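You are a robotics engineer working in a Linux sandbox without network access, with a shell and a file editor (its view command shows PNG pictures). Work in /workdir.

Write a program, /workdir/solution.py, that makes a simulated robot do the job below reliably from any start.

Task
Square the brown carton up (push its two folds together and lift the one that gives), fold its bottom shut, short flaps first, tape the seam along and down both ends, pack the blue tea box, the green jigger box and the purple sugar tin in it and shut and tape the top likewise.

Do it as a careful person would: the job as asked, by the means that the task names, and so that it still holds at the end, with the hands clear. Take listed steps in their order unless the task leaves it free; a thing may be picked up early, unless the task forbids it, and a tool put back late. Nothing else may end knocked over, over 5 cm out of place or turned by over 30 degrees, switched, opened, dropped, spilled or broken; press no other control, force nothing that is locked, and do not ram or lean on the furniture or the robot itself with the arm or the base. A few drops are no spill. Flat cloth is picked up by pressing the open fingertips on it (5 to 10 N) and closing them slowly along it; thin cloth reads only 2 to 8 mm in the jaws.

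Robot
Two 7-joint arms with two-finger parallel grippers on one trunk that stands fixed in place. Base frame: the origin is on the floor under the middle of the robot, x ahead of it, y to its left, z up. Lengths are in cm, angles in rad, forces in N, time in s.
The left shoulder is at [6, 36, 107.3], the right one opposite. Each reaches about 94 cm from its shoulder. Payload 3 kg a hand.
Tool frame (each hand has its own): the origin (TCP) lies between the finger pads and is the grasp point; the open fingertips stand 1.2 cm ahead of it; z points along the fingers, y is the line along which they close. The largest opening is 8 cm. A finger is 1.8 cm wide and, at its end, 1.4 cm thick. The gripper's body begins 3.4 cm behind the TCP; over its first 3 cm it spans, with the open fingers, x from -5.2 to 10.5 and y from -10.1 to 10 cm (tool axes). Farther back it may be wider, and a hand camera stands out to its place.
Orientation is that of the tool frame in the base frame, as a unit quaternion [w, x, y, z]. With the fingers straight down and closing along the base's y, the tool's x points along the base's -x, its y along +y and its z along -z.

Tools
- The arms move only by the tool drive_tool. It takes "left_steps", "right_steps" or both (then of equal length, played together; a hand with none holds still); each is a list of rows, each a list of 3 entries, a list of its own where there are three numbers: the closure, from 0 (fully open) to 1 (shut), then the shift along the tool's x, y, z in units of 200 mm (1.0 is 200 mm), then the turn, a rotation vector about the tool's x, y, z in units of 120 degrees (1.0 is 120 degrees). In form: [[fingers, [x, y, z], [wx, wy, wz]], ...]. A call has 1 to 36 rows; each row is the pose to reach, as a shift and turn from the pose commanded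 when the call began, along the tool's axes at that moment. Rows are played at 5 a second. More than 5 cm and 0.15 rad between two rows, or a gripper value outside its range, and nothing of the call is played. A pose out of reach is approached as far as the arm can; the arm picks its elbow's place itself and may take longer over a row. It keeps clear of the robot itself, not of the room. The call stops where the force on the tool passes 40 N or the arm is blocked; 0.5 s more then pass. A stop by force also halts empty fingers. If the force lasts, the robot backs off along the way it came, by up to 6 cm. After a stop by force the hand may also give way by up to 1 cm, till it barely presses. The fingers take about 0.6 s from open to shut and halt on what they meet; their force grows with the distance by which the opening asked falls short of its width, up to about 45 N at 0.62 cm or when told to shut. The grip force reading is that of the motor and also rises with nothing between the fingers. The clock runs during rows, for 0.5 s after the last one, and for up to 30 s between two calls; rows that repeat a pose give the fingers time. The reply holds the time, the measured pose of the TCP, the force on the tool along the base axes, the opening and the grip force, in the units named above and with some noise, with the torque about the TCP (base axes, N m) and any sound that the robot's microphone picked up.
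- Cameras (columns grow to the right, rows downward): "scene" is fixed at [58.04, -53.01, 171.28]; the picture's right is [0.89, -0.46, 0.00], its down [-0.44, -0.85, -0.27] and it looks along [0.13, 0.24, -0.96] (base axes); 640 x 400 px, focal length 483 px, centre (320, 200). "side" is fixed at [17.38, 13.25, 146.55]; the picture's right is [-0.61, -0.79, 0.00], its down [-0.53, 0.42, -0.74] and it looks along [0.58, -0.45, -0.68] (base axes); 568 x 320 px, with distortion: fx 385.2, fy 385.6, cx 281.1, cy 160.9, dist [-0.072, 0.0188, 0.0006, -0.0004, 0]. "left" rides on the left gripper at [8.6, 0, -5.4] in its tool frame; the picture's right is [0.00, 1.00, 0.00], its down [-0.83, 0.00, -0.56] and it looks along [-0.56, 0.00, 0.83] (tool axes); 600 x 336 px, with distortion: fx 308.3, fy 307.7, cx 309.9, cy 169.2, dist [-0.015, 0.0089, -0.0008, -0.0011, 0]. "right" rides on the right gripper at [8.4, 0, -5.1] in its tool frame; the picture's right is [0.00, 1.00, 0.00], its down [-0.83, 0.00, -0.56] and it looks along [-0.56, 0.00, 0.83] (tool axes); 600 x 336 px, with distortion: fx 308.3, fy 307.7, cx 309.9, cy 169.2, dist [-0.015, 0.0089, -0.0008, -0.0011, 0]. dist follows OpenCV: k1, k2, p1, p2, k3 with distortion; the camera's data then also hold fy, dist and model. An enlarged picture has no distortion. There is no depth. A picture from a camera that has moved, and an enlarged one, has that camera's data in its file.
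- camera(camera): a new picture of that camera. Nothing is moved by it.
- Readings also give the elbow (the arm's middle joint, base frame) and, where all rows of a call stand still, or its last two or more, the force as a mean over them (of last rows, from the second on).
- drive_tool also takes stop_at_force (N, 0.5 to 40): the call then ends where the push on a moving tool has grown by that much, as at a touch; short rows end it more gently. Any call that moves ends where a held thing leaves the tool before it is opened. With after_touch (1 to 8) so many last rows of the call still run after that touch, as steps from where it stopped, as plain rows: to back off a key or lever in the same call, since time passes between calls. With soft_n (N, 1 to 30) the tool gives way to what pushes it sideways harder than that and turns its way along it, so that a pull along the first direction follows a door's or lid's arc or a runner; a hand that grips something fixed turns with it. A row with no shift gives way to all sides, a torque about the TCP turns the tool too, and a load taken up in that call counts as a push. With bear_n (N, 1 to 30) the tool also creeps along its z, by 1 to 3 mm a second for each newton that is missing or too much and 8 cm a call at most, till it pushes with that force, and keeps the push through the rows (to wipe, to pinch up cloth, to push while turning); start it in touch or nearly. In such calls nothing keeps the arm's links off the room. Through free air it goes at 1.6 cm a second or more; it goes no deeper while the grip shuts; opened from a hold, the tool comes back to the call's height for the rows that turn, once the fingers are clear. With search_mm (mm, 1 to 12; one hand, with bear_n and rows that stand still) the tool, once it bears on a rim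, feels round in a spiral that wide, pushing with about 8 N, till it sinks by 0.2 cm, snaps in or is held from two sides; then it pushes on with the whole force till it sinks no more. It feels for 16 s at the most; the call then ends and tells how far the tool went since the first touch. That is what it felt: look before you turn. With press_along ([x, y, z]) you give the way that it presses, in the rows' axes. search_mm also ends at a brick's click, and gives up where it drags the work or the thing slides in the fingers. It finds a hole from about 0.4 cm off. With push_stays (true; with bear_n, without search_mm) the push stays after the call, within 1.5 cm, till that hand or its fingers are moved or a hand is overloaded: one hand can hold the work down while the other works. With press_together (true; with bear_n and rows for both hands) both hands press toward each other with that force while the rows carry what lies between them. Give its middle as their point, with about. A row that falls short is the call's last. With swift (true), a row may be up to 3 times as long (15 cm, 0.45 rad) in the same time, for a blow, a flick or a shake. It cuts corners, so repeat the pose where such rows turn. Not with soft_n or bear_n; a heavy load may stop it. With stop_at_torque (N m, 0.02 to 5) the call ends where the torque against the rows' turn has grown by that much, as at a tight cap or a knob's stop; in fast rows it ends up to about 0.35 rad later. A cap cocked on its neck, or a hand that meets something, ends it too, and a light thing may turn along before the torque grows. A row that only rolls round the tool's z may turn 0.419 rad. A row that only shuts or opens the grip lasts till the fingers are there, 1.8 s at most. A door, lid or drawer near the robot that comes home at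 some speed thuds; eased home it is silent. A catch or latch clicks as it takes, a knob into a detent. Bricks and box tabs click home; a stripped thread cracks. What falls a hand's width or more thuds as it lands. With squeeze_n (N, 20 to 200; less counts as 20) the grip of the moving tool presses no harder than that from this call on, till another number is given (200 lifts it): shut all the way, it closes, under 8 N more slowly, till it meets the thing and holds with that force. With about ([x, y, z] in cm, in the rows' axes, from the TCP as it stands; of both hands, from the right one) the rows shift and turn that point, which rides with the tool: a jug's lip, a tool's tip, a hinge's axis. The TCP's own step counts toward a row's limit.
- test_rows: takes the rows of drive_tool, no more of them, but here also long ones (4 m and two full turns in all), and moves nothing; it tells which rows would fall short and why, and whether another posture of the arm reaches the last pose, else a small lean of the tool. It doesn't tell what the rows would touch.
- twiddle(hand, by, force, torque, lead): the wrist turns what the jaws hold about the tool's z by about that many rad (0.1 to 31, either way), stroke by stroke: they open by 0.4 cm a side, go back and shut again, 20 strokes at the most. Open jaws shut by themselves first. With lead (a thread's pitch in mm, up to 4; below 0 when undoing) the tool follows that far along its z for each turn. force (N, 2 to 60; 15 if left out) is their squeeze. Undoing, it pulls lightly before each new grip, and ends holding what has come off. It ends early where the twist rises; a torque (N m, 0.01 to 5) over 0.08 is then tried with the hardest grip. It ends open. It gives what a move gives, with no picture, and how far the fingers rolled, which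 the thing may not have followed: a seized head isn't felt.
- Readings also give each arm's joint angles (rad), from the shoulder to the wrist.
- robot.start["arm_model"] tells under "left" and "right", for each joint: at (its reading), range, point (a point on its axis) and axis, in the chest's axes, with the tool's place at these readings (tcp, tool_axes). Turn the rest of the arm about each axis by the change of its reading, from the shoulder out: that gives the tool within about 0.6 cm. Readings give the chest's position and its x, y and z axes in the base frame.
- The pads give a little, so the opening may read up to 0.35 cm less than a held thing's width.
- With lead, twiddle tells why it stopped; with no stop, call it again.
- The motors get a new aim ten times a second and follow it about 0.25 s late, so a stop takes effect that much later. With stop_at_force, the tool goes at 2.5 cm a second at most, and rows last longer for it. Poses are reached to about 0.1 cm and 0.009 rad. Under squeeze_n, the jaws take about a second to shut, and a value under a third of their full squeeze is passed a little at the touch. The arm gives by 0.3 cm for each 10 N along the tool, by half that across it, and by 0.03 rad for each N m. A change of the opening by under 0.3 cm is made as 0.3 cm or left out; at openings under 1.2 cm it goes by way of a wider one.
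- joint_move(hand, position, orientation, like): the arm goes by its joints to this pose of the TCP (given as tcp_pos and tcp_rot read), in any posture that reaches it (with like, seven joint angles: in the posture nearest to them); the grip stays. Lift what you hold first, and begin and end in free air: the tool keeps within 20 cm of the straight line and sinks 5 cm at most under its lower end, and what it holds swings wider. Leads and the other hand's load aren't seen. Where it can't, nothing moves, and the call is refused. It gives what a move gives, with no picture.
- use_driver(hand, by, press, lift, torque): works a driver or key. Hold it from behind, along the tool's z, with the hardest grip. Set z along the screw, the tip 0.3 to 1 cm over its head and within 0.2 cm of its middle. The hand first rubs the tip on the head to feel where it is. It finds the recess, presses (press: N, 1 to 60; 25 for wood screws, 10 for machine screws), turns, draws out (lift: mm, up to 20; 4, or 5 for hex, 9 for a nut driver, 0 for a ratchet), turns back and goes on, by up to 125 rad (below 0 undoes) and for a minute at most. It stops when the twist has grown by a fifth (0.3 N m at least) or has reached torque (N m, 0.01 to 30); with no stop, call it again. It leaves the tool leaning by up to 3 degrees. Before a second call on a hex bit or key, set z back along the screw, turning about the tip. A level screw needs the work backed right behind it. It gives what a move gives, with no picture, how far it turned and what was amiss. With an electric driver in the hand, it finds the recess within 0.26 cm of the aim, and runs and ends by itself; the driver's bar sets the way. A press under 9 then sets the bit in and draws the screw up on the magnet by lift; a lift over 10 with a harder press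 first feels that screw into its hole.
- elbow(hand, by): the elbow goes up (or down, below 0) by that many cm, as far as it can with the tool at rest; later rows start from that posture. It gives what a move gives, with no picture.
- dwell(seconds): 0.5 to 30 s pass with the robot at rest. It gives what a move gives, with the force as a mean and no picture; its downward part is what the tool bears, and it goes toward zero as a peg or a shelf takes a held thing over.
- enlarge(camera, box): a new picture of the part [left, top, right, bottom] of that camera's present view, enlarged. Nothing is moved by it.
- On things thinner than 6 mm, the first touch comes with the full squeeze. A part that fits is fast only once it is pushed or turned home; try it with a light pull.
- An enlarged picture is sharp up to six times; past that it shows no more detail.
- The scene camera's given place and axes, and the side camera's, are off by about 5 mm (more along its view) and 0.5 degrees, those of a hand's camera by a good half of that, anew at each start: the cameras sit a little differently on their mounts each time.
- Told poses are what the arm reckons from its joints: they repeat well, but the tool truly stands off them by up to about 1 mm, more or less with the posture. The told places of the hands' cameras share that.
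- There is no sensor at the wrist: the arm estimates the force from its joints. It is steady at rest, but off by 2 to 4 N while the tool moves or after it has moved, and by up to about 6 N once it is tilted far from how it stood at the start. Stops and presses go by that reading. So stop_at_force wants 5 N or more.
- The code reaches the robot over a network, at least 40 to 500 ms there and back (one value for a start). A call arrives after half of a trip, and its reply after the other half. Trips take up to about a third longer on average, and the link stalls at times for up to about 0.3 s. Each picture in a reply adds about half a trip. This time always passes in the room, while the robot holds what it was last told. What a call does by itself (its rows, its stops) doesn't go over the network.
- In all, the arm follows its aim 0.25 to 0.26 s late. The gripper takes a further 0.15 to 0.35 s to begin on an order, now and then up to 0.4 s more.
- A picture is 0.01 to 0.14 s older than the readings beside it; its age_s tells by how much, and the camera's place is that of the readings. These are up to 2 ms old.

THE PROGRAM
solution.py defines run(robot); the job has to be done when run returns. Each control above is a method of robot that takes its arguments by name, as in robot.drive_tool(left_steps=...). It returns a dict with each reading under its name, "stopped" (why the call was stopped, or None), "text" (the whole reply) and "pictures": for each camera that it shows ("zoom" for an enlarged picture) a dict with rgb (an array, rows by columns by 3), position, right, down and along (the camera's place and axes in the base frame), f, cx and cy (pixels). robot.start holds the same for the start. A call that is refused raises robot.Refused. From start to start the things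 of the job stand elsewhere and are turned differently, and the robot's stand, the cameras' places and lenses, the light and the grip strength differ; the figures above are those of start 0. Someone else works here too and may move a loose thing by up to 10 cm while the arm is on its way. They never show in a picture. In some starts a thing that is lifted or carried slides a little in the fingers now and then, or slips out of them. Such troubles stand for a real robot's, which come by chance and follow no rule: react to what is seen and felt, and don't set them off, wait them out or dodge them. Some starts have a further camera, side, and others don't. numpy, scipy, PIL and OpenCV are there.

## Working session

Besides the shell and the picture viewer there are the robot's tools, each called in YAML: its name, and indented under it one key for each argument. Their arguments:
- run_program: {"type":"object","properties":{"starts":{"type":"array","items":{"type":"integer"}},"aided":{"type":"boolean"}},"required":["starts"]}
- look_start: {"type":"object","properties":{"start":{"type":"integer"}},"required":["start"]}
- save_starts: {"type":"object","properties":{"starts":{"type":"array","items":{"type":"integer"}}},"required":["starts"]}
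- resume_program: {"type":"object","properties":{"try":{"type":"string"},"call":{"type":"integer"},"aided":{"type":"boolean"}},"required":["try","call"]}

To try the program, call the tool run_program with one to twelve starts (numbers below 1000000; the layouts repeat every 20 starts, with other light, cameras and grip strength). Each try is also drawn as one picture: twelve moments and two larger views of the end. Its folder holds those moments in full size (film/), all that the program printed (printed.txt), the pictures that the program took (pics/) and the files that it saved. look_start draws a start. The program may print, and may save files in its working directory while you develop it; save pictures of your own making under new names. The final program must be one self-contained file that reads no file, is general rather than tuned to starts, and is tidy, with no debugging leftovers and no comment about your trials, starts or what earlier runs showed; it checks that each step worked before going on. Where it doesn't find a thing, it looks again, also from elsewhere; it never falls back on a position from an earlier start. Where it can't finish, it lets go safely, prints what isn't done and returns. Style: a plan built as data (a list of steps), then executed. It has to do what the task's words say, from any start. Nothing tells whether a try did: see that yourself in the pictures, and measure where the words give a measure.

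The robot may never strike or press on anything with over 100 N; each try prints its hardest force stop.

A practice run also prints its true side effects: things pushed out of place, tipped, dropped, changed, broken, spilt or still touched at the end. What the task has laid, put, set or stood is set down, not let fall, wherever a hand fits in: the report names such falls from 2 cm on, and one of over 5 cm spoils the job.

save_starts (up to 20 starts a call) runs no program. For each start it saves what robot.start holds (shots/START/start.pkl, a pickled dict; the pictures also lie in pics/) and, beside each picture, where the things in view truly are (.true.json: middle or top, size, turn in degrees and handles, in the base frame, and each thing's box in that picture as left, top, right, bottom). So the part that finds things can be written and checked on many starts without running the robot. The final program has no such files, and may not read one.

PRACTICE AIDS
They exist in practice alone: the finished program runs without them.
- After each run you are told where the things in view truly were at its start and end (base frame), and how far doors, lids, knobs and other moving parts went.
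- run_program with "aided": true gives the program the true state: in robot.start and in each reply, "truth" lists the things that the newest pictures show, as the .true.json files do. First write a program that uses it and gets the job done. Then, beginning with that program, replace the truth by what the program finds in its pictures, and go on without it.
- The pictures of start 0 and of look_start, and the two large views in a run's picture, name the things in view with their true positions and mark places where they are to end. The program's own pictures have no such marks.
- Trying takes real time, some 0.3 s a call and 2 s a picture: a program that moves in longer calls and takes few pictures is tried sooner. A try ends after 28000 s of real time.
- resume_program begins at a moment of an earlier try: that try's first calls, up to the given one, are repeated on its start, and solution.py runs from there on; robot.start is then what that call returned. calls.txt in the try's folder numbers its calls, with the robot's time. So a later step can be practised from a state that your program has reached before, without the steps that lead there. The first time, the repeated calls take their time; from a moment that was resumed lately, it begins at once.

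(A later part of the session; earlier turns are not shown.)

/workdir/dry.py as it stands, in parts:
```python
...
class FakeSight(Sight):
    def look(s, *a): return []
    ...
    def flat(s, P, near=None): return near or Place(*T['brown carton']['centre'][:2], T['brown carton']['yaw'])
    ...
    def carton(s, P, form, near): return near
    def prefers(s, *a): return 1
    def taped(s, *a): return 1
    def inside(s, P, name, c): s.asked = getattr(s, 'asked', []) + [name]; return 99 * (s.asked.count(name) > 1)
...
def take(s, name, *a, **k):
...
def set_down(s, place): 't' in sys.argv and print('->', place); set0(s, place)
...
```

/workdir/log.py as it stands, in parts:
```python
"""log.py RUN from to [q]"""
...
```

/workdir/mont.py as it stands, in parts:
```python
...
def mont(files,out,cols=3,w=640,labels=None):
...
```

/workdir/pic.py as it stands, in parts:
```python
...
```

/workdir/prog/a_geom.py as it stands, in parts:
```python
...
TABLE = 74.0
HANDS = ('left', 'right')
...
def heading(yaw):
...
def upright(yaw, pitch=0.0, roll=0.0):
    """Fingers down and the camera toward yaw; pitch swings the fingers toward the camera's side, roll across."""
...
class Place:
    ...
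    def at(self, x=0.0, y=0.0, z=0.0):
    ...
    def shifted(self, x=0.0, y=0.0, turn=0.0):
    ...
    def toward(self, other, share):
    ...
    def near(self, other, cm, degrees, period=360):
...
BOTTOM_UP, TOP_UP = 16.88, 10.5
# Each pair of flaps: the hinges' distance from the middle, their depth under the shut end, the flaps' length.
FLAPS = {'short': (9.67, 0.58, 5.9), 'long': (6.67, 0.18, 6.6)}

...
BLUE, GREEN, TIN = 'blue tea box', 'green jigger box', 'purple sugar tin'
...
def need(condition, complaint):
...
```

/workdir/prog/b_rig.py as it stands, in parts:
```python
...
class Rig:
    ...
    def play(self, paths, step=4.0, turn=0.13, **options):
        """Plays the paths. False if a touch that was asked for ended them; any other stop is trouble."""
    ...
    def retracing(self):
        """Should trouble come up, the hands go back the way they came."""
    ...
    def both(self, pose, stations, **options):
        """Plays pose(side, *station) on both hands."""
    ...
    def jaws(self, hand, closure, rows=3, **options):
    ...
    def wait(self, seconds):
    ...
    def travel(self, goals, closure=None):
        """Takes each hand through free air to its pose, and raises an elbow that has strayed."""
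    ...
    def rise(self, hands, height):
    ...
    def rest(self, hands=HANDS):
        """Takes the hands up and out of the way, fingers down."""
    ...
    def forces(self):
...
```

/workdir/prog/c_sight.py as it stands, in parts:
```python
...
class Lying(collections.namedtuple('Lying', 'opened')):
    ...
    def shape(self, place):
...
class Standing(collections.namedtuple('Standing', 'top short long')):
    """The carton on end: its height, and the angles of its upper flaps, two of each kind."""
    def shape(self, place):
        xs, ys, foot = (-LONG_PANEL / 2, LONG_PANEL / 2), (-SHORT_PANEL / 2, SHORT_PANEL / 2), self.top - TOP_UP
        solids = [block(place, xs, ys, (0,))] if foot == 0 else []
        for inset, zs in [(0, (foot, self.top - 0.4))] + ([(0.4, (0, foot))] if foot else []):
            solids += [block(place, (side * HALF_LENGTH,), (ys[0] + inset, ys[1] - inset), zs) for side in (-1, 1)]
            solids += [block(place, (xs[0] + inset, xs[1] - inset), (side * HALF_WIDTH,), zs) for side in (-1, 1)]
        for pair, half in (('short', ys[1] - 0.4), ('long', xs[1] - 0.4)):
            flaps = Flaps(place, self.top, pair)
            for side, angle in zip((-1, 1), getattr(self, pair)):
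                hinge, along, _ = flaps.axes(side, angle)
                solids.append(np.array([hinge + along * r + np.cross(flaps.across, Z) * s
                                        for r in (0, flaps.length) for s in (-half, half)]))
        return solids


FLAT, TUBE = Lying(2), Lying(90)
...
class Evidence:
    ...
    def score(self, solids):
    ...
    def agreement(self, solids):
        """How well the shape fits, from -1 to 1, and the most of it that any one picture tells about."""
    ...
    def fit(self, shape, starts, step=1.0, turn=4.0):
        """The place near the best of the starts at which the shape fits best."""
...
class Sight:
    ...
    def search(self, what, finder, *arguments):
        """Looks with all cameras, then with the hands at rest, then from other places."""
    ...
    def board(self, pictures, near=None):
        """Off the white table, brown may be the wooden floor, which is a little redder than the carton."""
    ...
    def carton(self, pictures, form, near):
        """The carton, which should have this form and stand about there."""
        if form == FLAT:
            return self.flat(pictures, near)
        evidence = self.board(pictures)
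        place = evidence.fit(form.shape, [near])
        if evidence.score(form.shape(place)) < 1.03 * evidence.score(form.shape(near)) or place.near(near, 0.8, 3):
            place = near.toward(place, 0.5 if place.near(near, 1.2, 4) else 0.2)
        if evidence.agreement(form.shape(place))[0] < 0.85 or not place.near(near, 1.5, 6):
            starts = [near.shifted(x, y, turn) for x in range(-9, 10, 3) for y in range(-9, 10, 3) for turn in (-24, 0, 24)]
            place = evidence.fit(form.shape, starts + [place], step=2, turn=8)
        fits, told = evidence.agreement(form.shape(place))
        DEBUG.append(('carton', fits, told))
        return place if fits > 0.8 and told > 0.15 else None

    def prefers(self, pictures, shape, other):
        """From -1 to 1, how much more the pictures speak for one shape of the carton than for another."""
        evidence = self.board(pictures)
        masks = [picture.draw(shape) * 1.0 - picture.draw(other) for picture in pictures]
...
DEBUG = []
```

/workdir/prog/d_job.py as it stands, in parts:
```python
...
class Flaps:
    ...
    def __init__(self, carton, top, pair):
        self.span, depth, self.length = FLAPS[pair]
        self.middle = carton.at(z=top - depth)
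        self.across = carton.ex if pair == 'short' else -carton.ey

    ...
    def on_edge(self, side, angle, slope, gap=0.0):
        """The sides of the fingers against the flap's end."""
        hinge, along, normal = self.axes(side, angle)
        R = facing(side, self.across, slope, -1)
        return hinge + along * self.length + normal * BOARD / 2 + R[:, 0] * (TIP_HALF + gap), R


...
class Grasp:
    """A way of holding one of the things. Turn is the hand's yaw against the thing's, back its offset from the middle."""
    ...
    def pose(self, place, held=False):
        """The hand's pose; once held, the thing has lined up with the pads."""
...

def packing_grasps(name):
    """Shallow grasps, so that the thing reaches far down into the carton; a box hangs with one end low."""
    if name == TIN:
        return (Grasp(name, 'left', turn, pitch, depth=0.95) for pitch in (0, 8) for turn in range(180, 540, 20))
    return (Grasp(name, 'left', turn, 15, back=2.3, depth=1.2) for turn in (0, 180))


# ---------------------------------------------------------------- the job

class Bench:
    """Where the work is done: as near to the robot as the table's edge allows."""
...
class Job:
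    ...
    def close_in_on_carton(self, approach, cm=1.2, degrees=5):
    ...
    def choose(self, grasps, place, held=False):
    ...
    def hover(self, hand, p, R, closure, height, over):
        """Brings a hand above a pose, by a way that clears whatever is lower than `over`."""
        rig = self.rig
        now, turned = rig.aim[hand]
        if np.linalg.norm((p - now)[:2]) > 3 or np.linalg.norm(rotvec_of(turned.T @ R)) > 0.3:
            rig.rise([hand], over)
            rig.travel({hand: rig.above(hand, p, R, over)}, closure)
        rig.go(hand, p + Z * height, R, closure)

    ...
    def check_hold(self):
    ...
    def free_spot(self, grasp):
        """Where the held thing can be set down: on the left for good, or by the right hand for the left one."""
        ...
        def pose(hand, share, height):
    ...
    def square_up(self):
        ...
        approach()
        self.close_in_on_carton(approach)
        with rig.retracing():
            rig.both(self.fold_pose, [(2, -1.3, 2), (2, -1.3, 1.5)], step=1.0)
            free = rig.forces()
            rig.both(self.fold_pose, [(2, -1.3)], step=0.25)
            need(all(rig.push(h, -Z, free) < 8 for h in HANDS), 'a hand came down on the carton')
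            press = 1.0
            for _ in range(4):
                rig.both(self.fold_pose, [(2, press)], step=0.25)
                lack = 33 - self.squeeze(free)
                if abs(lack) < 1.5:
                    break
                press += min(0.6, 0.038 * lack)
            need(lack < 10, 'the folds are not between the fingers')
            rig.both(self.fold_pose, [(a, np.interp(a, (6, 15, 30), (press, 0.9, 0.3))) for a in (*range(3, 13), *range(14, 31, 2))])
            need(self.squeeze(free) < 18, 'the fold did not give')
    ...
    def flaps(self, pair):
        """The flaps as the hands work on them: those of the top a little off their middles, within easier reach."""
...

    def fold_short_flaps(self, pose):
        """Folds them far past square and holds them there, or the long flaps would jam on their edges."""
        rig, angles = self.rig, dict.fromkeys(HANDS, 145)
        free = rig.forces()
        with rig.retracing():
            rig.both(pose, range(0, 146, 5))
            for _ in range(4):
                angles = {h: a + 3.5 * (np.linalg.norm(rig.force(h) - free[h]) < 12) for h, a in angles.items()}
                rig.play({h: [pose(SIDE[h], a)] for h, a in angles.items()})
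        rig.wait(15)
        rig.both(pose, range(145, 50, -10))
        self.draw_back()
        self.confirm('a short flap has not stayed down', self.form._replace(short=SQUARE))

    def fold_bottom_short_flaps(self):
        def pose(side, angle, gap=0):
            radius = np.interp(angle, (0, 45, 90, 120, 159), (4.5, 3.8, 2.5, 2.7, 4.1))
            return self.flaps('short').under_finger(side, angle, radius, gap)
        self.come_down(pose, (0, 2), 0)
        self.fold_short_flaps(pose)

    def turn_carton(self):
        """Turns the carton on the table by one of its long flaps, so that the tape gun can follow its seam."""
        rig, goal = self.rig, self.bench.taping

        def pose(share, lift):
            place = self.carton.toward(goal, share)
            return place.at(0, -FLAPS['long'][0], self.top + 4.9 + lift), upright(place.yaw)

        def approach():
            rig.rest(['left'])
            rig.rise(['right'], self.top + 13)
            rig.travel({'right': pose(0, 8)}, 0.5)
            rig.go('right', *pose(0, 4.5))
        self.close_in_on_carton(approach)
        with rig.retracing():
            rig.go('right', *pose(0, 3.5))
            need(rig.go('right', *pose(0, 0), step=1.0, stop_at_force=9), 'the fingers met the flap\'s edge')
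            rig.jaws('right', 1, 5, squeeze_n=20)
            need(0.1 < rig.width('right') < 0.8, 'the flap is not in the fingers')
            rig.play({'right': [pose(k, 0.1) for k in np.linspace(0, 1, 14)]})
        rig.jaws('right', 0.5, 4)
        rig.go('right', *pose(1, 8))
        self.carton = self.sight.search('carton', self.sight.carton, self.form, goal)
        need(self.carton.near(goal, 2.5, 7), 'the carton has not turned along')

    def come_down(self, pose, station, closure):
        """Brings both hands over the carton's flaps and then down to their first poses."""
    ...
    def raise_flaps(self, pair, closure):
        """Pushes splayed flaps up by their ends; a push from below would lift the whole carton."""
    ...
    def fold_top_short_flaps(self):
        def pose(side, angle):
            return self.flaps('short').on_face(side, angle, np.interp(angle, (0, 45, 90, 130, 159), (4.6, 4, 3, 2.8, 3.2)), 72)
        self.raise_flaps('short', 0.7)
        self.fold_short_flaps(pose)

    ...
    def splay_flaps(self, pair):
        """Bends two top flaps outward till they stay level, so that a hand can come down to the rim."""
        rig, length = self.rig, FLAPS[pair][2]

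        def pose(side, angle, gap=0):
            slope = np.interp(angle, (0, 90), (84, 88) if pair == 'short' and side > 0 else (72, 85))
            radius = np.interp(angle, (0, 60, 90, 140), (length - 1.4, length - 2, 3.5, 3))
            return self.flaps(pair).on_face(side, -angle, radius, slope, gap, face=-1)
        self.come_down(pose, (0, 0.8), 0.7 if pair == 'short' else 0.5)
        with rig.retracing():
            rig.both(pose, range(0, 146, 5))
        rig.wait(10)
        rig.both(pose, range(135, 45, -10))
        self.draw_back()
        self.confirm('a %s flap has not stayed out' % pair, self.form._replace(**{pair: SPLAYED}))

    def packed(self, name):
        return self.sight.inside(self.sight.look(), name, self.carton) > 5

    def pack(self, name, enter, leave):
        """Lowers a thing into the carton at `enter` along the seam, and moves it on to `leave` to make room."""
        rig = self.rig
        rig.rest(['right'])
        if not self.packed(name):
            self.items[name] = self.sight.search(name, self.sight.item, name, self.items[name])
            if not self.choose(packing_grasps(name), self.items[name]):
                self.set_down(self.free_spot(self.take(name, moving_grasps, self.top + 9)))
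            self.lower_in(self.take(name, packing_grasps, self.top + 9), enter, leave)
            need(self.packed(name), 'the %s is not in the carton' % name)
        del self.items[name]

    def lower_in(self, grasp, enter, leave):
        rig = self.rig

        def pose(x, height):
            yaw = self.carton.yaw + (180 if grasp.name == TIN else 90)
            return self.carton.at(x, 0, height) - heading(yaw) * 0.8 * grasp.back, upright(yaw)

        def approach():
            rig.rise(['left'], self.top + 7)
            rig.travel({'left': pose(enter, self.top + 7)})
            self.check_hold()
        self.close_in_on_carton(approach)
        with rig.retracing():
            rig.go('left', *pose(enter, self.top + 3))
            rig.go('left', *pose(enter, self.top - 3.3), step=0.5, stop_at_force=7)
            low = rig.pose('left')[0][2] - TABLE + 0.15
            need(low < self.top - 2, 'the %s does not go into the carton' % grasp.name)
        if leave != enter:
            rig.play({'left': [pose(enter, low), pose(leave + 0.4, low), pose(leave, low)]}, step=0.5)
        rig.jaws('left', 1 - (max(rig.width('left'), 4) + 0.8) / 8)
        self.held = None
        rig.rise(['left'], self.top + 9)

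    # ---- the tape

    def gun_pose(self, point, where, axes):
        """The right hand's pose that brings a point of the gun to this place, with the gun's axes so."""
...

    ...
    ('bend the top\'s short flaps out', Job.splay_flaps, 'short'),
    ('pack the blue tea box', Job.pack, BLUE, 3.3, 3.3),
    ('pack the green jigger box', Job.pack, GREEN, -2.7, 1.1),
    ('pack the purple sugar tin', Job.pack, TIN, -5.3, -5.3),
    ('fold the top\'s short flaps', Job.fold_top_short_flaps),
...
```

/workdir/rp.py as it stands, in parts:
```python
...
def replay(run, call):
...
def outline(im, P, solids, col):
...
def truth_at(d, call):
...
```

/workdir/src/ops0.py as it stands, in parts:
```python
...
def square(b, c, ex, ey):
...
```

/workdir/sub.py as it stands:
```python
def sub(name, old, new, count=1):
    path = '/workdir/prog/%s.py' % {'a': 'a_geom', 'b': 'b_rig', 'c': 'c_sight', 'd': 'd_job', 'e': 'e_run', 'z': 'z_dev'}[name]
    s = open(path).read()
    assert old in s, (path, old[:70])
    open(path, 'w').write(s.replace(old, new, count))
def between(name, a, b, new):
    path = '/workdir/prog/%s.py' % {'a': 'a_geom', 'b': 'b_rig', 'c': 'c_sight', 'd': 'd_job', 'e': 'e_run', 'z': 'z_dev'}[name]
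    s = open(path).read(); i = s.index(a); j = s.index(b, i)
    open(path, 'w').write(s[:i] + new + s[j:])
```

```bash
cd /workdir; python3 - <<'E'
from sub import *
between('c', '''        """The carton, which should have this form''', "    def prefers", '''        """The carton, which should have this form and stand about there.
        The hands place it more exactly than the cameras see it, so a small difference counts little."""
        if form == FLAT:
            return self.flat(pictures, near)
        evidence = self.board(pictures, near)
        place = evidence.fit(form.shape, [near])
        if evidence.agreement(form.shape(place))[0] < 0.88 or not place.near(near, 1.5, 6):
            starts = [near.shifted(x, y, turn) for x in range(-9, 10, 3) for y in range(-9, 10, 3) for turn in (-24, 0, 24)]
            place = evidence.fit(form.shape, starts + [place], step=2, turn=8)
        fits, told = evidence.agreement(form.shape(place))
        DEBUG.append(('carton', fits, told))
        if fits < 0.8 or told < 0.15:
            return None
        worse = 1 - evidence.score(form.shape(near)) / evidence.score(form.shape(place))
        return near.toward(place, np.interp(worse, (0.02, 0.07), (0.2, 1)))

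''')
between('d', "    def fold_short_flaps(self, pose):", "            for _ in range(4):", '''    def fold_short_flaps(self, pose, sure):
        """Folds them far past square and holds them there, or the long flaps would jam on their edges.
        Beyond the sure angle a flap may meet what is packed, so each hand goes on only while it finds room."""
        rig, angles = self.rig, dict.fromkeys(HANDS, sure)
        free = rig.forces()
        with rig.retracing():
            rig.both(pose, np.linspace(0, sure, 30))
''')
sub('d', "        self.come_down(pose, (0, 2), 0)\n        self.fold_short_flaps(pose)", "        self.come_down(pose, (0, 2), 0)\n        self.fold_short_flaps(pose, 138)")
sub('d', "        self.raise_flaps('short', 0.7)\n        self.fold_short_flaps(pose)", "        self.raise_flaps('short', 0.7)\n        self.fold_short_flaps(pose, 145)")
sub('d', "rig.both(pose, range(145, 50, -10))", "rig.both(pose, range(sure, 50, -10))")
sub('d', "[pose(k, 0.1) for k in np.linspace(0, 1, 14)]", "[pose(k, 0.1) for k in (*np.linspace(0, 1.08, 14), 1.04, 1)]")
sub('d', '''"""Turns the carton on the table by one of its long flaps, so that the tape gun can follow its seam."""''', '''"""Turns the carton on the table by one of its long flaps, so that the tape gun can follow its seam.
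        Its far side lags, so it is turned a little too far and back, which leaves it square."""''')
E
time python3 dt.py far; python3 dry.py 7 15 | cut -c1-200; ./build inspect from=064_start11:10
```

```text
('064_start11', 303) 10 +0.53 +0.41 -3.36 +0.94 +0.96 +0.47 +0.45 -6.00 +0.94 +0.97
rms [0.29 0.2  1.44 0.96 0.86 0.23 0.26 1.34 0.96 0.86] max [0.53 0.41 3.36 0.98 0.99 0.59 0.58 6.   0.99 0.98] min [0.91 0.46] none 0 of 49
START 7
  calls 261 rows 2305
START 15
  calls 307 rows 2833
resume /workdir/runs/064_start11 call 288
real	0m29.634s
user	0m52.833s
sys	0m0.724s
```

resume_program:
  try: "runs/064_start11"
  call: 288
  aided: true

```text
start 11: the program ran to its end; ended at 906 s after 319 calls; force stops 0; side effects: purple sugar tin was let fall 2 cm into its place; picture: runs/065_start11/film.png
truly, at the start (base frame, cm): brown carton middle [68.4, -25.7, 74.2], turned 47.0 degrees; blue tea box middle [66.3, -1.5, 76.1], turned 49.0 degrees; brown carton inside top [71.7, -28.7, 80.8], turned 47.0 degrees; green jigger box middle [72.6, 16.7, 76.1], turned -67.0 degrees; purple sugar tin middle [83.6, 6.4, 76.0], turned -66.0 degrees; brown carton left wall middle [66.4, -27.9, 74.8], turned to 2.0 degrees (shut 90.0, open 0.0); brown carton left bottom flap middle [72.3, -33.3, 74.8], turned to 0.0 degrees (shut 90.0, open 0.0); brown carton left top flap middle [60.5, -22.5, 74.8], turned to 0.0 degrees (shut 90.0, open 0.0); brown carton front bottom flap middle [74.6, -31.4, 74.2], turned to 0.0 degrees (shut 90.0, open 0.0); brown carton front top flap middle [62.2, -20.0, 74.2], turned to 0.0 degrees (shut 90.0, open 0.0); teal tape gun middle [75.0, -60.1, 76.9], turned 10.0 degrees; brown carton back top flap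 middle [71.0, -10.5, 75.0], turned to 0.0 degrees (shut 90.0, open 0.0); brown carton right top flap middle [73.3, -8.5, 74.4], turned to -0.0 degrees (shut 90.0, open 0.0); brown carton back wall middle [77.2, -16.1, 75.0], turned to 178.0 degrees (shut 90.0, open 0.0); brown carton back bottom flap middle [83.4, -21.8, 75.0], turned to 0.0 degrees (shut 90.0, open 0.0)
truly, at the end (base frame, cm): brown carton middle [64.9, -15.2, 79.2], turned 158.0 degrees; blue tea box middle [72.5, -11.2, 77.2], turned 71.0 degrees; brown carton inside top [67.4, -9.1, 74.8], turned 158.0 degrees; green jigger box middle [67.9, -9.8, 76.6], turned -107.0 degrees; purple sugar tin middle [62.6, -6.9, 76.7], turned -86.0 degrees; brown carton front top flap middle [64.5, -16.3, 87.4], turned to -21.0 degrees (shut 90.0, open 0.0); brown carton back top flap middle [69.6, -2.4, 87.6], turned to -5.8 degrees (shut 90.0, open 0.0)
truly, parts that move: brown carton left wall turns from 90 (shut) to 0 (open) degrees: 2 at the start, 2 to 135 on the way, 87.8 at the end; brown carton left bottom flap turns from 90 (shut) to 0 (open) degrees: 0 at the start, 0 to 157 on the way, 89.8 at the end; brown carton left top flap turns from 90 (shut) to 0 (open) degrees: 0 at the start, -141.1 to 129 on the way, 73 at the end; brown carton front bottom flap turns from 90 (shut) to 0 (open) degrees: 0 at the start, -0.1 to 90.5 on the way, 90.2 at the end; brown carton front top flap turns from 90 (shut) to 0 (open) degrees: 0 at the start, -141.6 to 4.5 on the way, -21 at the end; brown carton back top flap turns from 90 (shut) to 0 (open) degrees: 0 at the start, -136.8 to 18.6 on the way, -5.8 at the end; brown carton right top flap turns from 90 (shut) to 0 (open) degrees: -0 at the start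, -135.8 to 140.5 on the way, 84.8 at the end; brown carton back wall turns from 90 (shut) to 0 (open) degrees: 178 at the start, 45 to 178 on the way, 92.2 at the end
step 13 call 360 ['approach', 'rise', 'play', 'need']
pack the blue tea box: a move was stopped: stopped in row 3 (left hand): the held thing left the tool; the commanded pose is now the measured one
letting go: the blue tea box is not in the fingers
step 17 call 493 ['fold_long_flaps', 'need']
fold the top's long flaps: the long flaps are jammed
step 17 call 545 ['close_in_on_carton', 'close_in', 'search', 'need']
fold the top's long flaps: the carton is not to be seen
step 17 call 595 ['close_in_on_carton', 'close_in', 'search', 'need']
fold the top's long flaps: the carton is not to be seen
GAVE UP at 17
carton 66.86 -9.63 -22.2
```

```bash
cd /workdir; cat runs/065*/sight.txt | cut -c1-215
```

```text
10 turn the carton over (call 288, t=463)
  #295 carton  (67.60, -8.35, -20.6 deg) [0.94 0.96] err +0.5 +0.1 -1 reck +0.5 +0.0 -1 bbf=90 btf=1 bw=93 fbf=90 ftf=1 lbf=95 ltf=0 lw=87 rbf=96 rtf=-0 rw=87 0.3s
  #306 carton  (66.50, -9.01, -20.0 deg) [0.95 0.95] err -0.4 +0.2 -1 reck -0.4 +0.2 -1 bbf=90 btf=1 bw=93 fbf=90 ftf=1 lbf=95 ltf=0 lw=87 rbf=95 rtf=-0 rw=87 0.1s
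  #306 carton  (66.47, -8.85, -19.6 deg) [0.94 0.96] err -0.4 +0.3 -1 reck +0.7 +0.8 -2 bbf=90 btf=1 bw=93 fbf=90 ftf=1 lbf=95 ltf=0 lw=87 rbf=95 rtf=-0 rw=87 0.2s
  #306 prefers   [-0.12 5569.95]    0.0s
11 bend the top's long flaps out (call 306, t=502)
  #313 carton  (66.55, -9.01, -19.2 deg) [0.98 0.81] err -0.3 +0.2 -0 reck -0.4 +0.2 -1 bbf=90 btf=1 bw=93 fbf=90 ftf=1 lbf=95 ltf=0 lw=87 rbf=95 rtf=-0 rw=87 0.2s
  #323 carton  (66.63, -8.99, -18.9 deg) [0.96 0.91] err -0.4 +0.2 +0 reck -0.5 +0.2 -0 bbf=90 btf=-82 bw=93 fbf=90 ftf=-85 lbf=95 ltf=0 lw=87 rbf=95 rtf=-0 rw=87 0.2s
  #323 prefers   [0.76 5026.34]    0.0s
  #323 prefers   [0.88 4932.49]    0.0s
12 bend the top's short flaps out (call 323, t=540)
  #329 carton  (66.59, -8.95, -18.8 deg) [0.94 0.86] err -0.5 +0.2 +0 reck -0.4 +0.2 +0 bbf=90 btf=-82 bw=93 fbf=90 ftf=-85 lbf=95 ltf=0 lw=87 rbf=95 rtf=-0 rw=87 0.2s
  #339 carton  (66.60, -9.07, -19.4 deg) [0.96 0.85] err -0.2 +0.7 +3 reck -0.2 +0.9 +3 bbf=90 btf=-82 bw=93 fbf=90 ftf=-85 lbf=93 ltf=-85 lw=87 rbf=94 rtf=-82 rw=87 0.2s
  #339 prefers   [0.39 5411.56]    0.0s
  #339 prefers   [0.74 2899.36]    0.0s
13 pack the blue tea box (call 339, t=574)
  #345 inside blue   [0.00]    0.0s
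  #349 item blue  (80.34, 25.25, 88.5 deg) [0.90 0.85 -0.22] err +0.4 +0.7 -2 reck +0.5 +0.3 +0  0.1s
  #355 item blue  (80.15, 24.94, 90.5 deg) [0.88 0.86 -0.43] err +0.2 +0.3 +0 reck +0.4 +0.7 -2  0.1s
  TROUBLE 360 Trouble('a move was stopped: stopped in row 3 (left hand): the held thing left the tool; the commanded pose is now the measured one') ['pack', 'lower_in', 'close_in_on_carton', 'close_in', 'to', 'appro
  #367 inside blue   [0.00]    0.0s
  #371 item blue  (73.78, 20.53, 78.5 deg) [0.90 0.44 -0.43] err -0.2 +0.2 -2 reck +6.1 +4.6 +10  0.1s
  #378 item blue  (74.12, 20.63, 79.5 deg) [0.81 0.83 -0.43] err +0.1 +0.3 -0 reck -0.2 +0.2 -2  0.1s
  #388 carton  (66.68, -9.18, -19.8 deg) [0.95 0.66] err -0.1 +0.6 +2 reck -0.2 +0.7 +3 bbf=90 btf=-82 bw=93 fbf=90 ftf=-85 lbf=93 ltf=-85 lw=87 rbf=94 rtf=-82 rw=87 0.2s
  #396 inside blue   [18.31]    0.0s
14 pack the green jigger box (call 396, t=632)
  #400 inside green  [0.00]    0.0s
  #404 item green (59.97, 24.25, 83.0 deg) [0.81 0.77 -0.49] err -0.0 -0.4 -7 reck +0.2 +0.3 -2  0.1s
  #410 item green (60.22, 25.00, 90.0 deg) [0.86 0.86 -0.45] err +0.2 +0.3 +0 reck -0.0 -0.4 -7  0.1s
  #420 carton  (66.70, -9.28, -19.9 deg) [0.93 0.62] err -0.1 +0.5 +2 reck -0.1 +0.6 +2 bbf=90 btf=-82 bw=93 fbf=90 ftf=-85 lbf=90 ltf=-85 lw=87 rbf=94 rtf=-82 rw=87 0.1s
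  #429 inside green  [16.08]    0.0s
15 pack the purple sugar tin (call 429, t=663)
  #433 inside purpl  [2.98]    0.0s
  #437 item purpl (70.25, 24.81, 90.0 deg) [0.83 0.72 -0.38] err +0.5 +0.0 +65 reck +0.6 +0.2 +65  0.0s
  #444 item purpl (69.62, 24.50, 90.0 deg) [0.77 0.83 -0.34] err -0.2 -0.3 +65 reck +0.5 +0.0 +65  0.0s
  #454 carton  (66.70, -9.32, -20.2 deg) [0.94 0.58] err -0.1 +0.5 +2 reck -0.1 +0.5 +2 bbf=90 btf=-82 bw=93 fbf=90 ftf=-85 lbf=90 ltf=-85 lw=87 rbf=94 rtf=-82 rw=87 0.2s
  #462 inside purpl  [15.48]    0.0s
16 fold the top's short flaps (call 462, t=699)
  #468 carton  (66.65, -9.34, -20.6 deg) [0.96 0.73] err -0.1 +0.5 +1 reck -0.1 +0.5 +2 btf=-82 bw=93 fbf=90 ftf=-85 lbf=90 ltf=-85 lw=87 rbf=90 rtf=-82 rw=87 0.1s
  #483 carton  (66.67, -9.39, -21.1 deg) [0.95 0.87] err -0.4 +0.7 +2 reck -0.5 +0.7 +2 bbf=90 btf=-82 bw=93 fbf=90 ftf=-85 lbf=90 ltf=73 lw=87 rbf=90 rtf=85 rw=87 0.2s
  #483 prefers   [0.93 7130.39]    0.0s
  #483 prefers   [0.95 6198.34]    0.0s
17 fold the top's long flaps (call 483, t=744)
  #489 carton  (66.86, -9.63, -22.2 deg) [0.96 0.66] err -0.2 +0.4 +1 reck -0.4 +0.7 +2 bbf=90 btf=-82 bw=93 fbf=90 ftf=-85 lbf=90 ltf=73 lw=87 rbf=90 rtf=85 rw=87 0.2s
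  TROUBLE 493 Trouble('the long flaps are jammed') ['fold_long_flaps', 'need']
  #501 carton  None [0.78 0.74] true (67.40, -9.02, 158.0 deg) reck -0.5 -0.6 -0 bbf=90 btf=-6 bw=92 fbf=90 ftf=-21 lbf=90 ltf=73 lw=88 rbf=90 rtf=85 rw=88 0.4s
  #505 carton  None [0.78 0.74] true (67.40, -9.02, 158.0 deg) reck -0.5 -0.6 -0 bbf=90 btf=-6 bw=92 fbf=90 ftf=-21 lbf=90 ltf=73 lw=88 rbf=90 rtf=85 rw=88 0.4s
  #511 carton  None [0.76 0.96] true (67.40, -9.02, 158.0 deg) reck -0.5 -0.6 -0 btf=-6 ftf=-21 0.4s
  #517 carton  None [0.68 0.97] true (67.40, -9.02, 158.0 deg) reck -0.5 -0.6 -0 bbf=90 btf=-6 bw=92 fbf=90 ftf=-21 lbf=90 ltf=73 lw=88 rbf=90 rtf=85 rw=88 0.4s
  #523 carton  None [0.78 0.95] true (67.40, -9.02, 158.0 deg) reck -0.5 -0.6 -0 bbf=90 btf=-6 bw=92 fbf=90 ftf=-21 lbf=90 ltf=73 lw=88 rbf=90 rtf=85 rw=88 0.4s
  #528 carton  None [0.69 0.97] true (67.40, -9.02, 158.0 deg) reck -0.5 -0.6 -0 btf=-6 0.4s
  #534 carton  None [0.65 0.86] true (67.40, -9.02, 158.0 deg) reck -0.5 -0.6 -0 bbf=90 btf=-6 bw=92 fbf=90 ftf=-21 lbf=90 ltf=73 lw=88 rbf=90 rtf=85 rw=88 0.4s
  #539 carton  None [0.74 0.97] true (67.40, -9.02, 158.0 deg) reck -0.5 -0.6 -0 btf=-6 bw=92 ftf=-21 ltf=73 rbf=90 rtf=85 rw=88 0.4s
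  #545 carton  None [0.72 0.96] true (67.40, -9.02, 158.0 deg) reck -0.5 -0.6 -0 bbf=90 btf=-6 bw=92 fbf=90 ftf=-21 lbf=90 ltf=73 lw=88 rtf=85 rw=88 0.4s
  TROUBLE 545 Trouble('the carton is not to be seen') ['fold_long_flaps', 'raise_flaps', 'come_down', 'close_in_on_carton', 'close_in', 'search', 'need']
  #551 carton  None [0.78 0.74] true (67.40, -9.02, 158.0 deg) reck -0.5 -0.6 -0 bbf=90 btf=-6 bw=92 fbf=90 ftf=-21 lbf=90 ltf=73 lw=88 rbf=90 rtf=85 rw=88 0.4s
  #555 carton  None [0.78 0.74] true (67.40, -9.02, 158.0 deg) reck -0.5 -0.6 -0 bbf=90 btf=-6 bw=92 fbf=90 ftf=-21 lbf=90 ltf=73 lw=88 rbf=90 rtf=85 rw=88 0.4s
  #561 carton  None [0.77 0.96] true (67.40, -9.02, 158.0 deg) reck -0.5 -0.6 -0 btf=-6 ftf=-21 0.4s
  #567 carton  None [0.69 0.97] true (67.40, -9.02, 158.0 deg) reck -0.5 -0.6 -0 bbf=90 btf=-6 bw=92 fbf=90 ftf=-21 lbf=90 ltf=73 lw=88 rbf=90 rtf=85 rw=88 0.4s
  #573 carton  None [0.78 0.95] true (67.40, -9.02, 158.0 deg) reck -0.5 -0.6 -0 bbf=90 btf=-6 bw=92 fbf=90 ftf=-21 lbf=90 ltf=73 lw=88 rbf=90 rtf=85 rw=88 0.4s
  #578 carton  None [0.69 0.96] true (67.40, -9.02, 158.0 deg) reck -0.5 -0.6 -0 btf=-6 0.4s
  #584 carton  None [0.65 0.85] true (67.40, -9.02, 158.0 deg) reck -0.5 -0.6 -0 bbf=90 btf=-6 bw=92 fbf=90 ftf=-21 lbf=90 ltf=73 lw=88 rbf=90 rtf=85 rw=88 0.4s
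  #589 carton  None [0.74 0.97] true (67.40, -9.02, 158.0 deg) reck -0.5 -0.6 -0 btf=-6 bw=92 ftf=-21 ltf=73 rbf=90 rtf=85 rw=88 0.4s
  #595 carton  None [0.72 0.96] true (67.40, -9.02, 158.0 deg) reck -0.5 -0.6 -0 bbf=90 btf=-6 bw=92 fbf=90 ftf=-21 lbf=90 ltf=73 lw=88 rtf=85 rw=88 0.4s
  TROUBLE 595 Trouble('the carton is not to be seen') ['fold_long_flaps', 'raise_flaps', 'come_down', 'close_in_on_carton', 'close_in', 'search', 'need']
```

```bash
cd /workdir
python3 log.py 065 355 362; python3 log.py 065 378 392;  python3 log.py 065 420 425; python3 log.py 065 454 458;  python3 log.py 065 468 494 | cut -c1-150; python3 pic.py 065:367:scene 065:396:left 065:429:left 065:462:left 065:468:right 065:483:scene cols=3 w=620
```

```text
356 pack/take | l 80.0 22.5 82.2 F -0 1 2 w7.42  
357 pack/take | l 80.0 22.6 78.1 F -1 1 2 w7.42  
358 pack/take/jaws | l 80.0 22.6 78.1 F -1 1 2 w4.86  
359 pack/take/shift | l 80.1 22.6 81.2 F -1 0 1 w4.86  
360 to/approach/rise | l 80.1 22.6 91.5 F -1 1 2 w1.79  stopped in row 3 (left hand): the held thing left 
361 let_go/rise | l 80.0 22.6 93.4 F 0 1 0 w0.00  
362 let_go/set_down/hover | l 80.0 22.7 80.4 F -1 1 2 w0.00  
379 pack/take | l 73.7 18.4 82.2 F -1 2 2 w7.39  
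380 pack/take | l 73.7 18.3 78.2 F -1 2 2 w7.39  
381 pack/take/jaws | l 73.7 18.3 78.2 F -0 2 2 w4.10  
382 pack/take/shift | l 73.6 18.4 81.1 F -1 1 -1 w4.10  
383 to/approach/rise | l 73.7 18.4 91.5 F -0 1 0 w4.10  
384 to/approach/travel | l 69.1 -11.9 91.5 F 0 1 0 w4.10  
389 pack/lower_in | l 69.1 -12.0 87.5 F -1 2 1 w4.10  
390 pack/lower_in | l 69.1 -12.0 81.2 F -0 0 2 w4.10  
391 pack/lower_in/jaws | l 69.1 -12.0 81.2 F -0 0 2 w4.90  
392 pack/lower_in/rise | l 69.2 -12.1 93.5 F -0 0 0 w4.90  
421 pack/lower_in | l 63.5 -10.2 87.5 F -1 1 1 w4.29  
422 pack/lower_in | l 63.5 -10.1 81.1 F -1 -0 1 w4.29  
423 pack/lower_in | l 67.0 -11.4 81.2 F -0 1 -0 w4.29  
424 pack/lower_in/jaws | l 67.1 -11.4 81.2 F -1 1 0 w5.09  
425 pack/lower_in/rise | l 67.1 -11.4 93.4 F -1 -1 1 w5.09  
455 pack/lower_in | l 61.7 -7.5 87.5 F -1 -0 0 w5.47  
456 pack/lower_in | l 61.7 -7.5 81.3 F -1 0 3 w5.47  
457 pack/lower_in/jaws | l 61.7 -7.5 81.3 F -1 1 4 w6.27  
458 pack/lower_in/rise | l 61.7 -7.5 93.5 F -1 1 0 w6.27  
469 fold_top_short_flaps/raise_flaps/come_down | l 48.8 -5.8 84.8 F -0 0 1 w2.53 | r 82.4 -18.6 84.5 F -1 0 0 w2.40  
470 fold_top_short_flaps/raise_flaps | l 54.6 -8.0 89.4 F -3 2 1 w2.27 | r 76.7 -16.4 89.2 F 0 0 -1 w2.40  
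471 fold_top_short_flaps/fold_short_flaps | l 59.0 -9.7 83.4 F 6 -2 7 w2.27 | r 72.3 -14.4 83.4 F -12 4 16 w2.40  
472 fold_top_short_flaps/fold_short_flaps | l 59.0 -9.7 83.4 F 6 -2 7 w2.27 | r 72.3 -14.4 83.4 F -12 4 16 w2.40  
473 fold_top_short_flaps/fold_short_flaps | l 59.0 -9.6 83.4 F 9 -3 10 w2.27 | r 72.3 -14.4 83.4 F -12 4 16 w2.40  
474 fold_top_short_flaps/fold_short_flaps | l 59.0 -9.6 83.4 F 9 -4 10 w2.27 | r 72.3 -14.4 83.4 F -12 4 16 w2.40  
475 fold_top_short_flaps/fold_short_flaps | l 59.0 -9.6 83.4 F 9 -3 10 w2.27 | r 72.3 -14.4 83.4 F -12 4 16 w2.40  
477 fold_top_short_flaps/fold_short_flaps | l 58.2 -9.4 87.1 F 1 -0 -1 w2.27 | r 73.1 -15.1 86.8 F 1 0 -1 w2.40  
478 fold_short_flaps/draw_back/rise | l 58.2 -9.4 95.5 F -0 -0 1 w2.27 | r 73.1 -15.0 95.2 F -0 -1 -2 w2.40  
479 fold_top_short_flaps/fold_short_flaps/draw_back | l 58.1 -0.4 95.5 F 0 0 -0 w2.27 | r 73.0 -24.0 95.2 F -0 -0 0 w2.40  
484 to/approach/travel | l 69.0 6.4 95.4 F -2 -0 0 w7.20 | r 57.9 -22.7 95.3 F 2 -0 -1 w7.20  
490 fold_long_flaps/raise_flaps/come_down | l 69.5 6.1 85.3 F -1 1 1 w7.20 | r 57.8 -22.8 85.1 F -2 -1 2 w7.20  
491 fold_long_flaps/raise_flaps | l 66.9 -0.1 90.5 F 0 2 -0 w7.20 | r 60.4 -16.6 90.3 F -3 -2 0 w7.20  
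492 fold_long_flaps | l 66.7 -1.6 89.7 F 9 23 9 w7.20 | r 61.4 -15.0 89.0 F -12 -27 2 w7.20  
493 fold_long_flaps/retracing | l 67.0 -0.1 90.6 F -0 -0 1 w7.20 | r 60.4 -16.6 90.2 F 0 0 0 w7.20  
494 let_go/rest/rise | l 67.0 -0.1 101.0 F -0 0 -0 w7.20 | r 60.4 -16.6 100.8 F -1 0 -0 w7.20  
```

View /workdir/v/m.png

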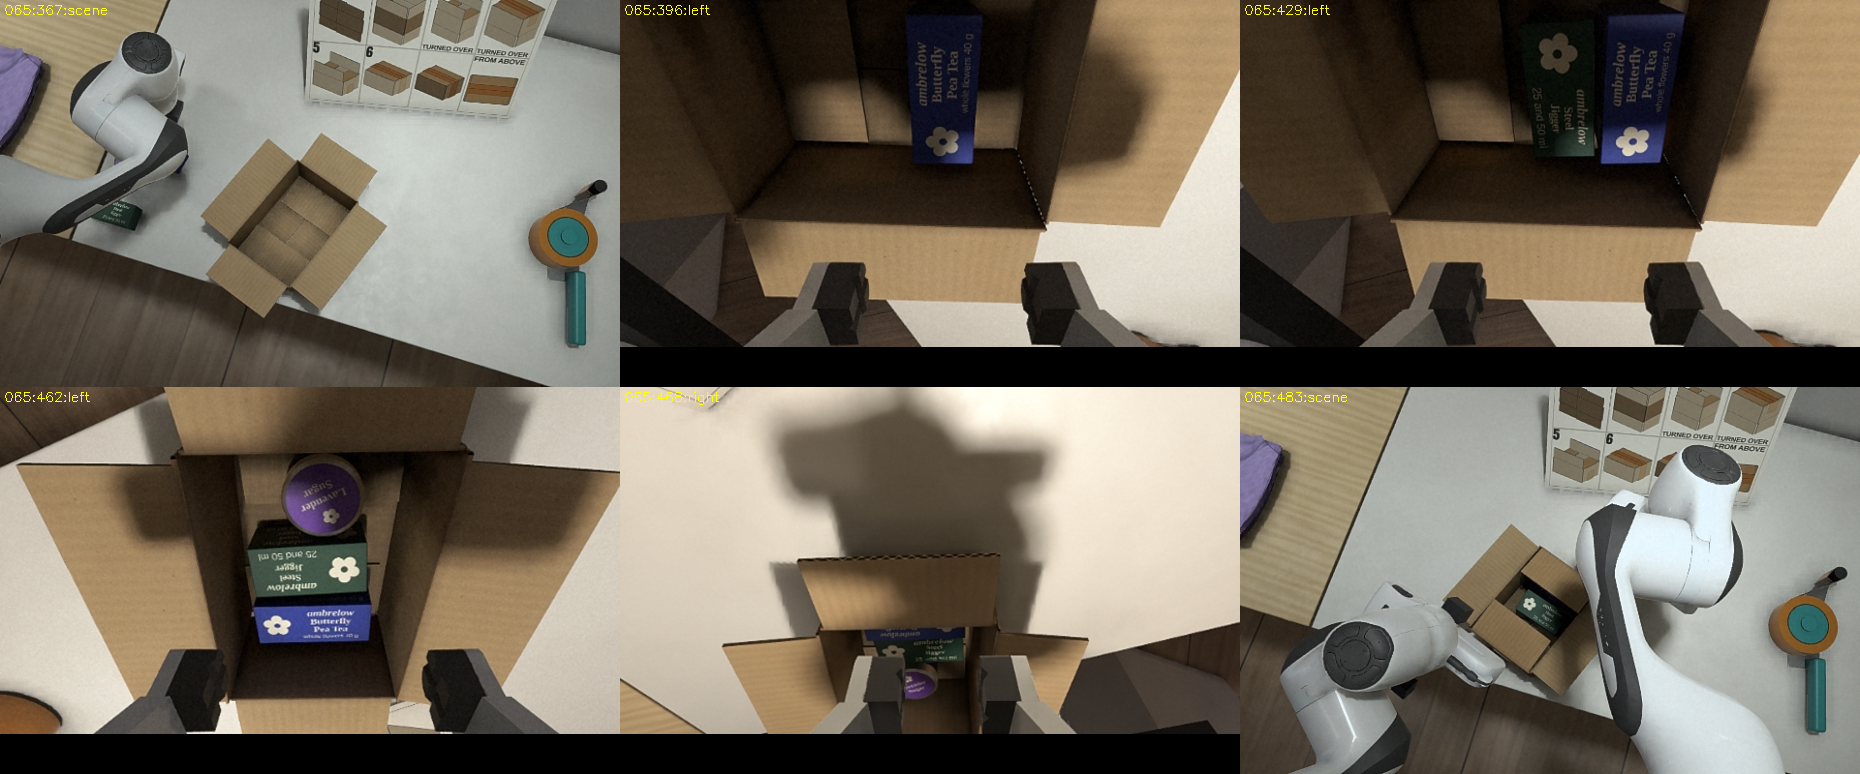

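```bash
cd /workdir; python3 - <<'E'
from rp import *
r,S=replay('065',468); t=truth_at(r.d,468)[0]; ims=[]
form=Standing(TOP_UP,(-82,-85),(-85,-82))
sh=[]
for L in (5.9,6.6):
    FLAPS['short']=(9.67,.58,L); sh.append(form.shape(t)[-4:-2])
for cam,P in zip(S.white,S.pictures):
    if cam in HANDS:
        im=r.pics[cam]['rgb'][...,::-1].copy(); outline(im,P,sh[0],(0,255,255)); outline(im,P,sh[1],(255,0,255)); ims.append(im)
mont(ims,'v/m.png',2,800,['5.9 yellow, 6.6 magenta']*2)
E
```

```text
(no output)
```

View /workdir/v/m.png

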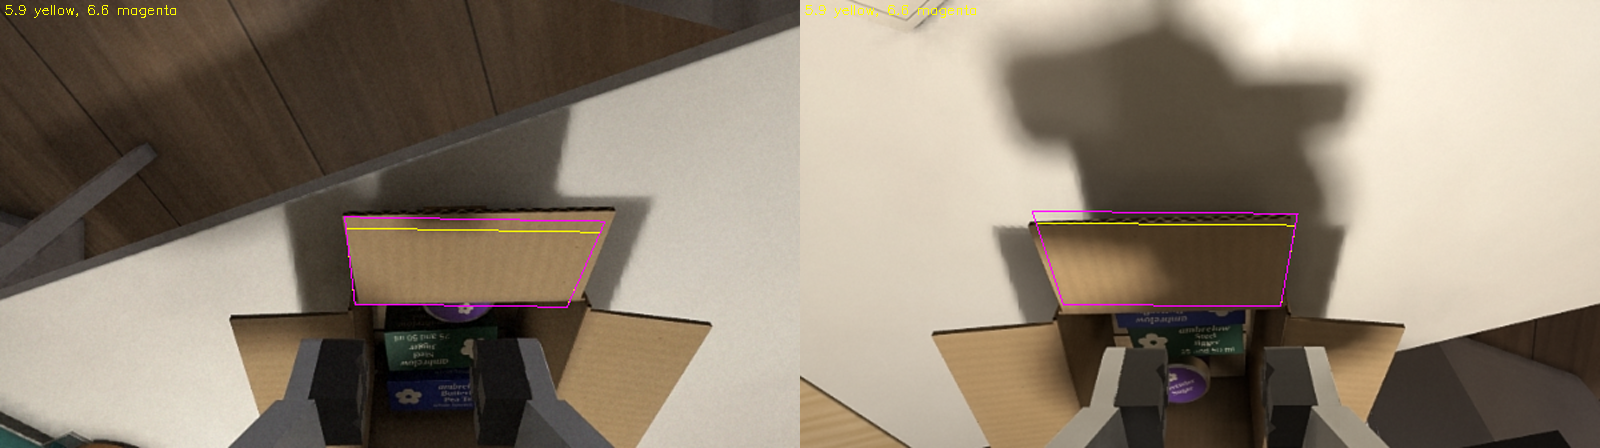

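```bash
cd /workdir
python3 - <<'E'
from sub import *
sub('a', '''# Each pair of flaps: the hinges' distance from the middle, their depth under the shut end, the flaps' length.
FLAPS = {'short': (9.67, 0.58, 5.9), 'long': (6.67, 0.18, 6.6)}''', '''# Each pair of flaps: the hinges' distance from the middle and their depth under the shut end.
FLAPS, FLAP_LENGTH = {'short': (9.67, 0.58), 'long': (6.67, 0.18)}, 6.6''')
sub('c', "for r in (0, flaps.length)", "for r in (0, FLAP_LENGTH)")
sub('d', "self.span, depth, self.length = FLAPS[pair]", "self.span, depth = FLAPS[pair]")
sub('d', "along * self.length + normal", "along * FLAP_LENGTH + normal")
sub('d', "rig, length = self.rig, FLAPS[pair][2]", "rig = self.rig")
sub('d', "(length - 1.4, length - 2, 3.5, 3))", "(5, 4.4, 3.5, 3))")
between('d', "def packing_grasps(name):", "# ---------------------------------------------------------------- the job", '''def packing_grasps(name):
    """The hand stops at the rim. What goes to the carton's floor is held by its top, and with one end low."""
    if name == TIN:
        return (Grasp(name, 'left', turn, pitch, depth=1.0) for pitch in (15, 8, 0) for turn in range(180, 540, 20))
    if name == BLUE:
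        return (Grasp(name, 'left', turn, 24, back=2.7, depth=1.4) for turn in (0, 180))
    return (Grasp(name, 'left', turn, pitch) for pitch in (0, 8, -8, 15, -15) for turn in (0, 180))


''')
between('d', "    def packed(self, name):", "    # ---- the tape", '''    def packed(self, name):
        return self.sight.inside(self.sight.look(), name, self.carton) > 7

    def pack(self, name, along):
        """Sets a thing into the carton, this far along the seam from its middle."""
        rig = self.rig
        rig.rest(['right'])
        if not self.packed(name):
            self.items[name] = self.sight.search(name, self.sight.item, name, self.items[name])
            if not self.choose(packing_grasps(name), self.items[name]):
                self.set_down(self.free_spot(self.take(name, moving_grasps, self.top + 9)))
            self.lower_in(self.take(name, packing_grasps, self.top + 9), along)
            need(self.packed(name), 'the %s is not in the carton' % name)
        del self.items[name]

    def lower_in(self, grasp, along):
        rig = self.rig

        def pose(height):
            yaw = self.carton.yaw + (180 if grasp.name == TIN else 90)
            x = along * np.interp(height, (-2.5, 3), (1, 0.85))
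            return self.carton.at(x, 0, self.top + height) - heading(yaw) * 0.6 * grasp.back, upright(yaw)

        def approach():
            rig.rise(['left'], self.top + 7)
            rig.travel({'left': pose(7)})
            self.check_hold()
        self.close_in_on_carton(approach)
        with rig.retracing():
            rig.play({'left': [pose(3), pose(-2.5), pose(-3.3)]}, step=0.5, stop_at_force=7)
            need(rig.pose('left')[0][2] < TABLE + self.top - 1, 'the %s does not go into the carton' % grasp.name)
        width = rig.width('left')
        rig.jaws('left', 1 - (width + 0.15) / 8, 5)
        rig.jaws('left', 1 - (width + 0.9) / 8)
        self.held = None
        rig.rise(['left'], self.top + 9)

''')
sub('d', "Job.pack, BLUE, 3.3, 3.3)", "Job.pack, BLUE, 0)")
sub('d', "Job.pack, GREEN, -2.7, 1.1)", "Job.pack, GREEN, 0)")
sub('d', "Job.pack, TIN, -5.3, -5.3)", "Job.pack, TIN, -6.1)")
sub('d', "        rig.wait(15)\n        rig.both(pose, range(sure", "        rig.wait(30)\n        rig.both(pose, range(sure")
sub('d', "self.fold_short_flaps(pose, 145)", "self.fold_short_flaps(pose, 140)")
E
python3 dry.py $(seq 0 19) | cut -c1-220 | grep -v "^  calls" | tr '\n' ' '; python3 dt.py q
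```

```text
START 0 START 1 START 2 START 3 START 4 START 5 START 6 START 7 START 8 START 9 START 10 START 11 START 12 START 13 START 14 START 15 START 16 START 17 START 18 START 19 rms [0.29 0.2  1.43 0.95 0.86] max [0.53 0.41 3.36 0.99 0.99] min [0.91 0.47] none 0 of 49
```

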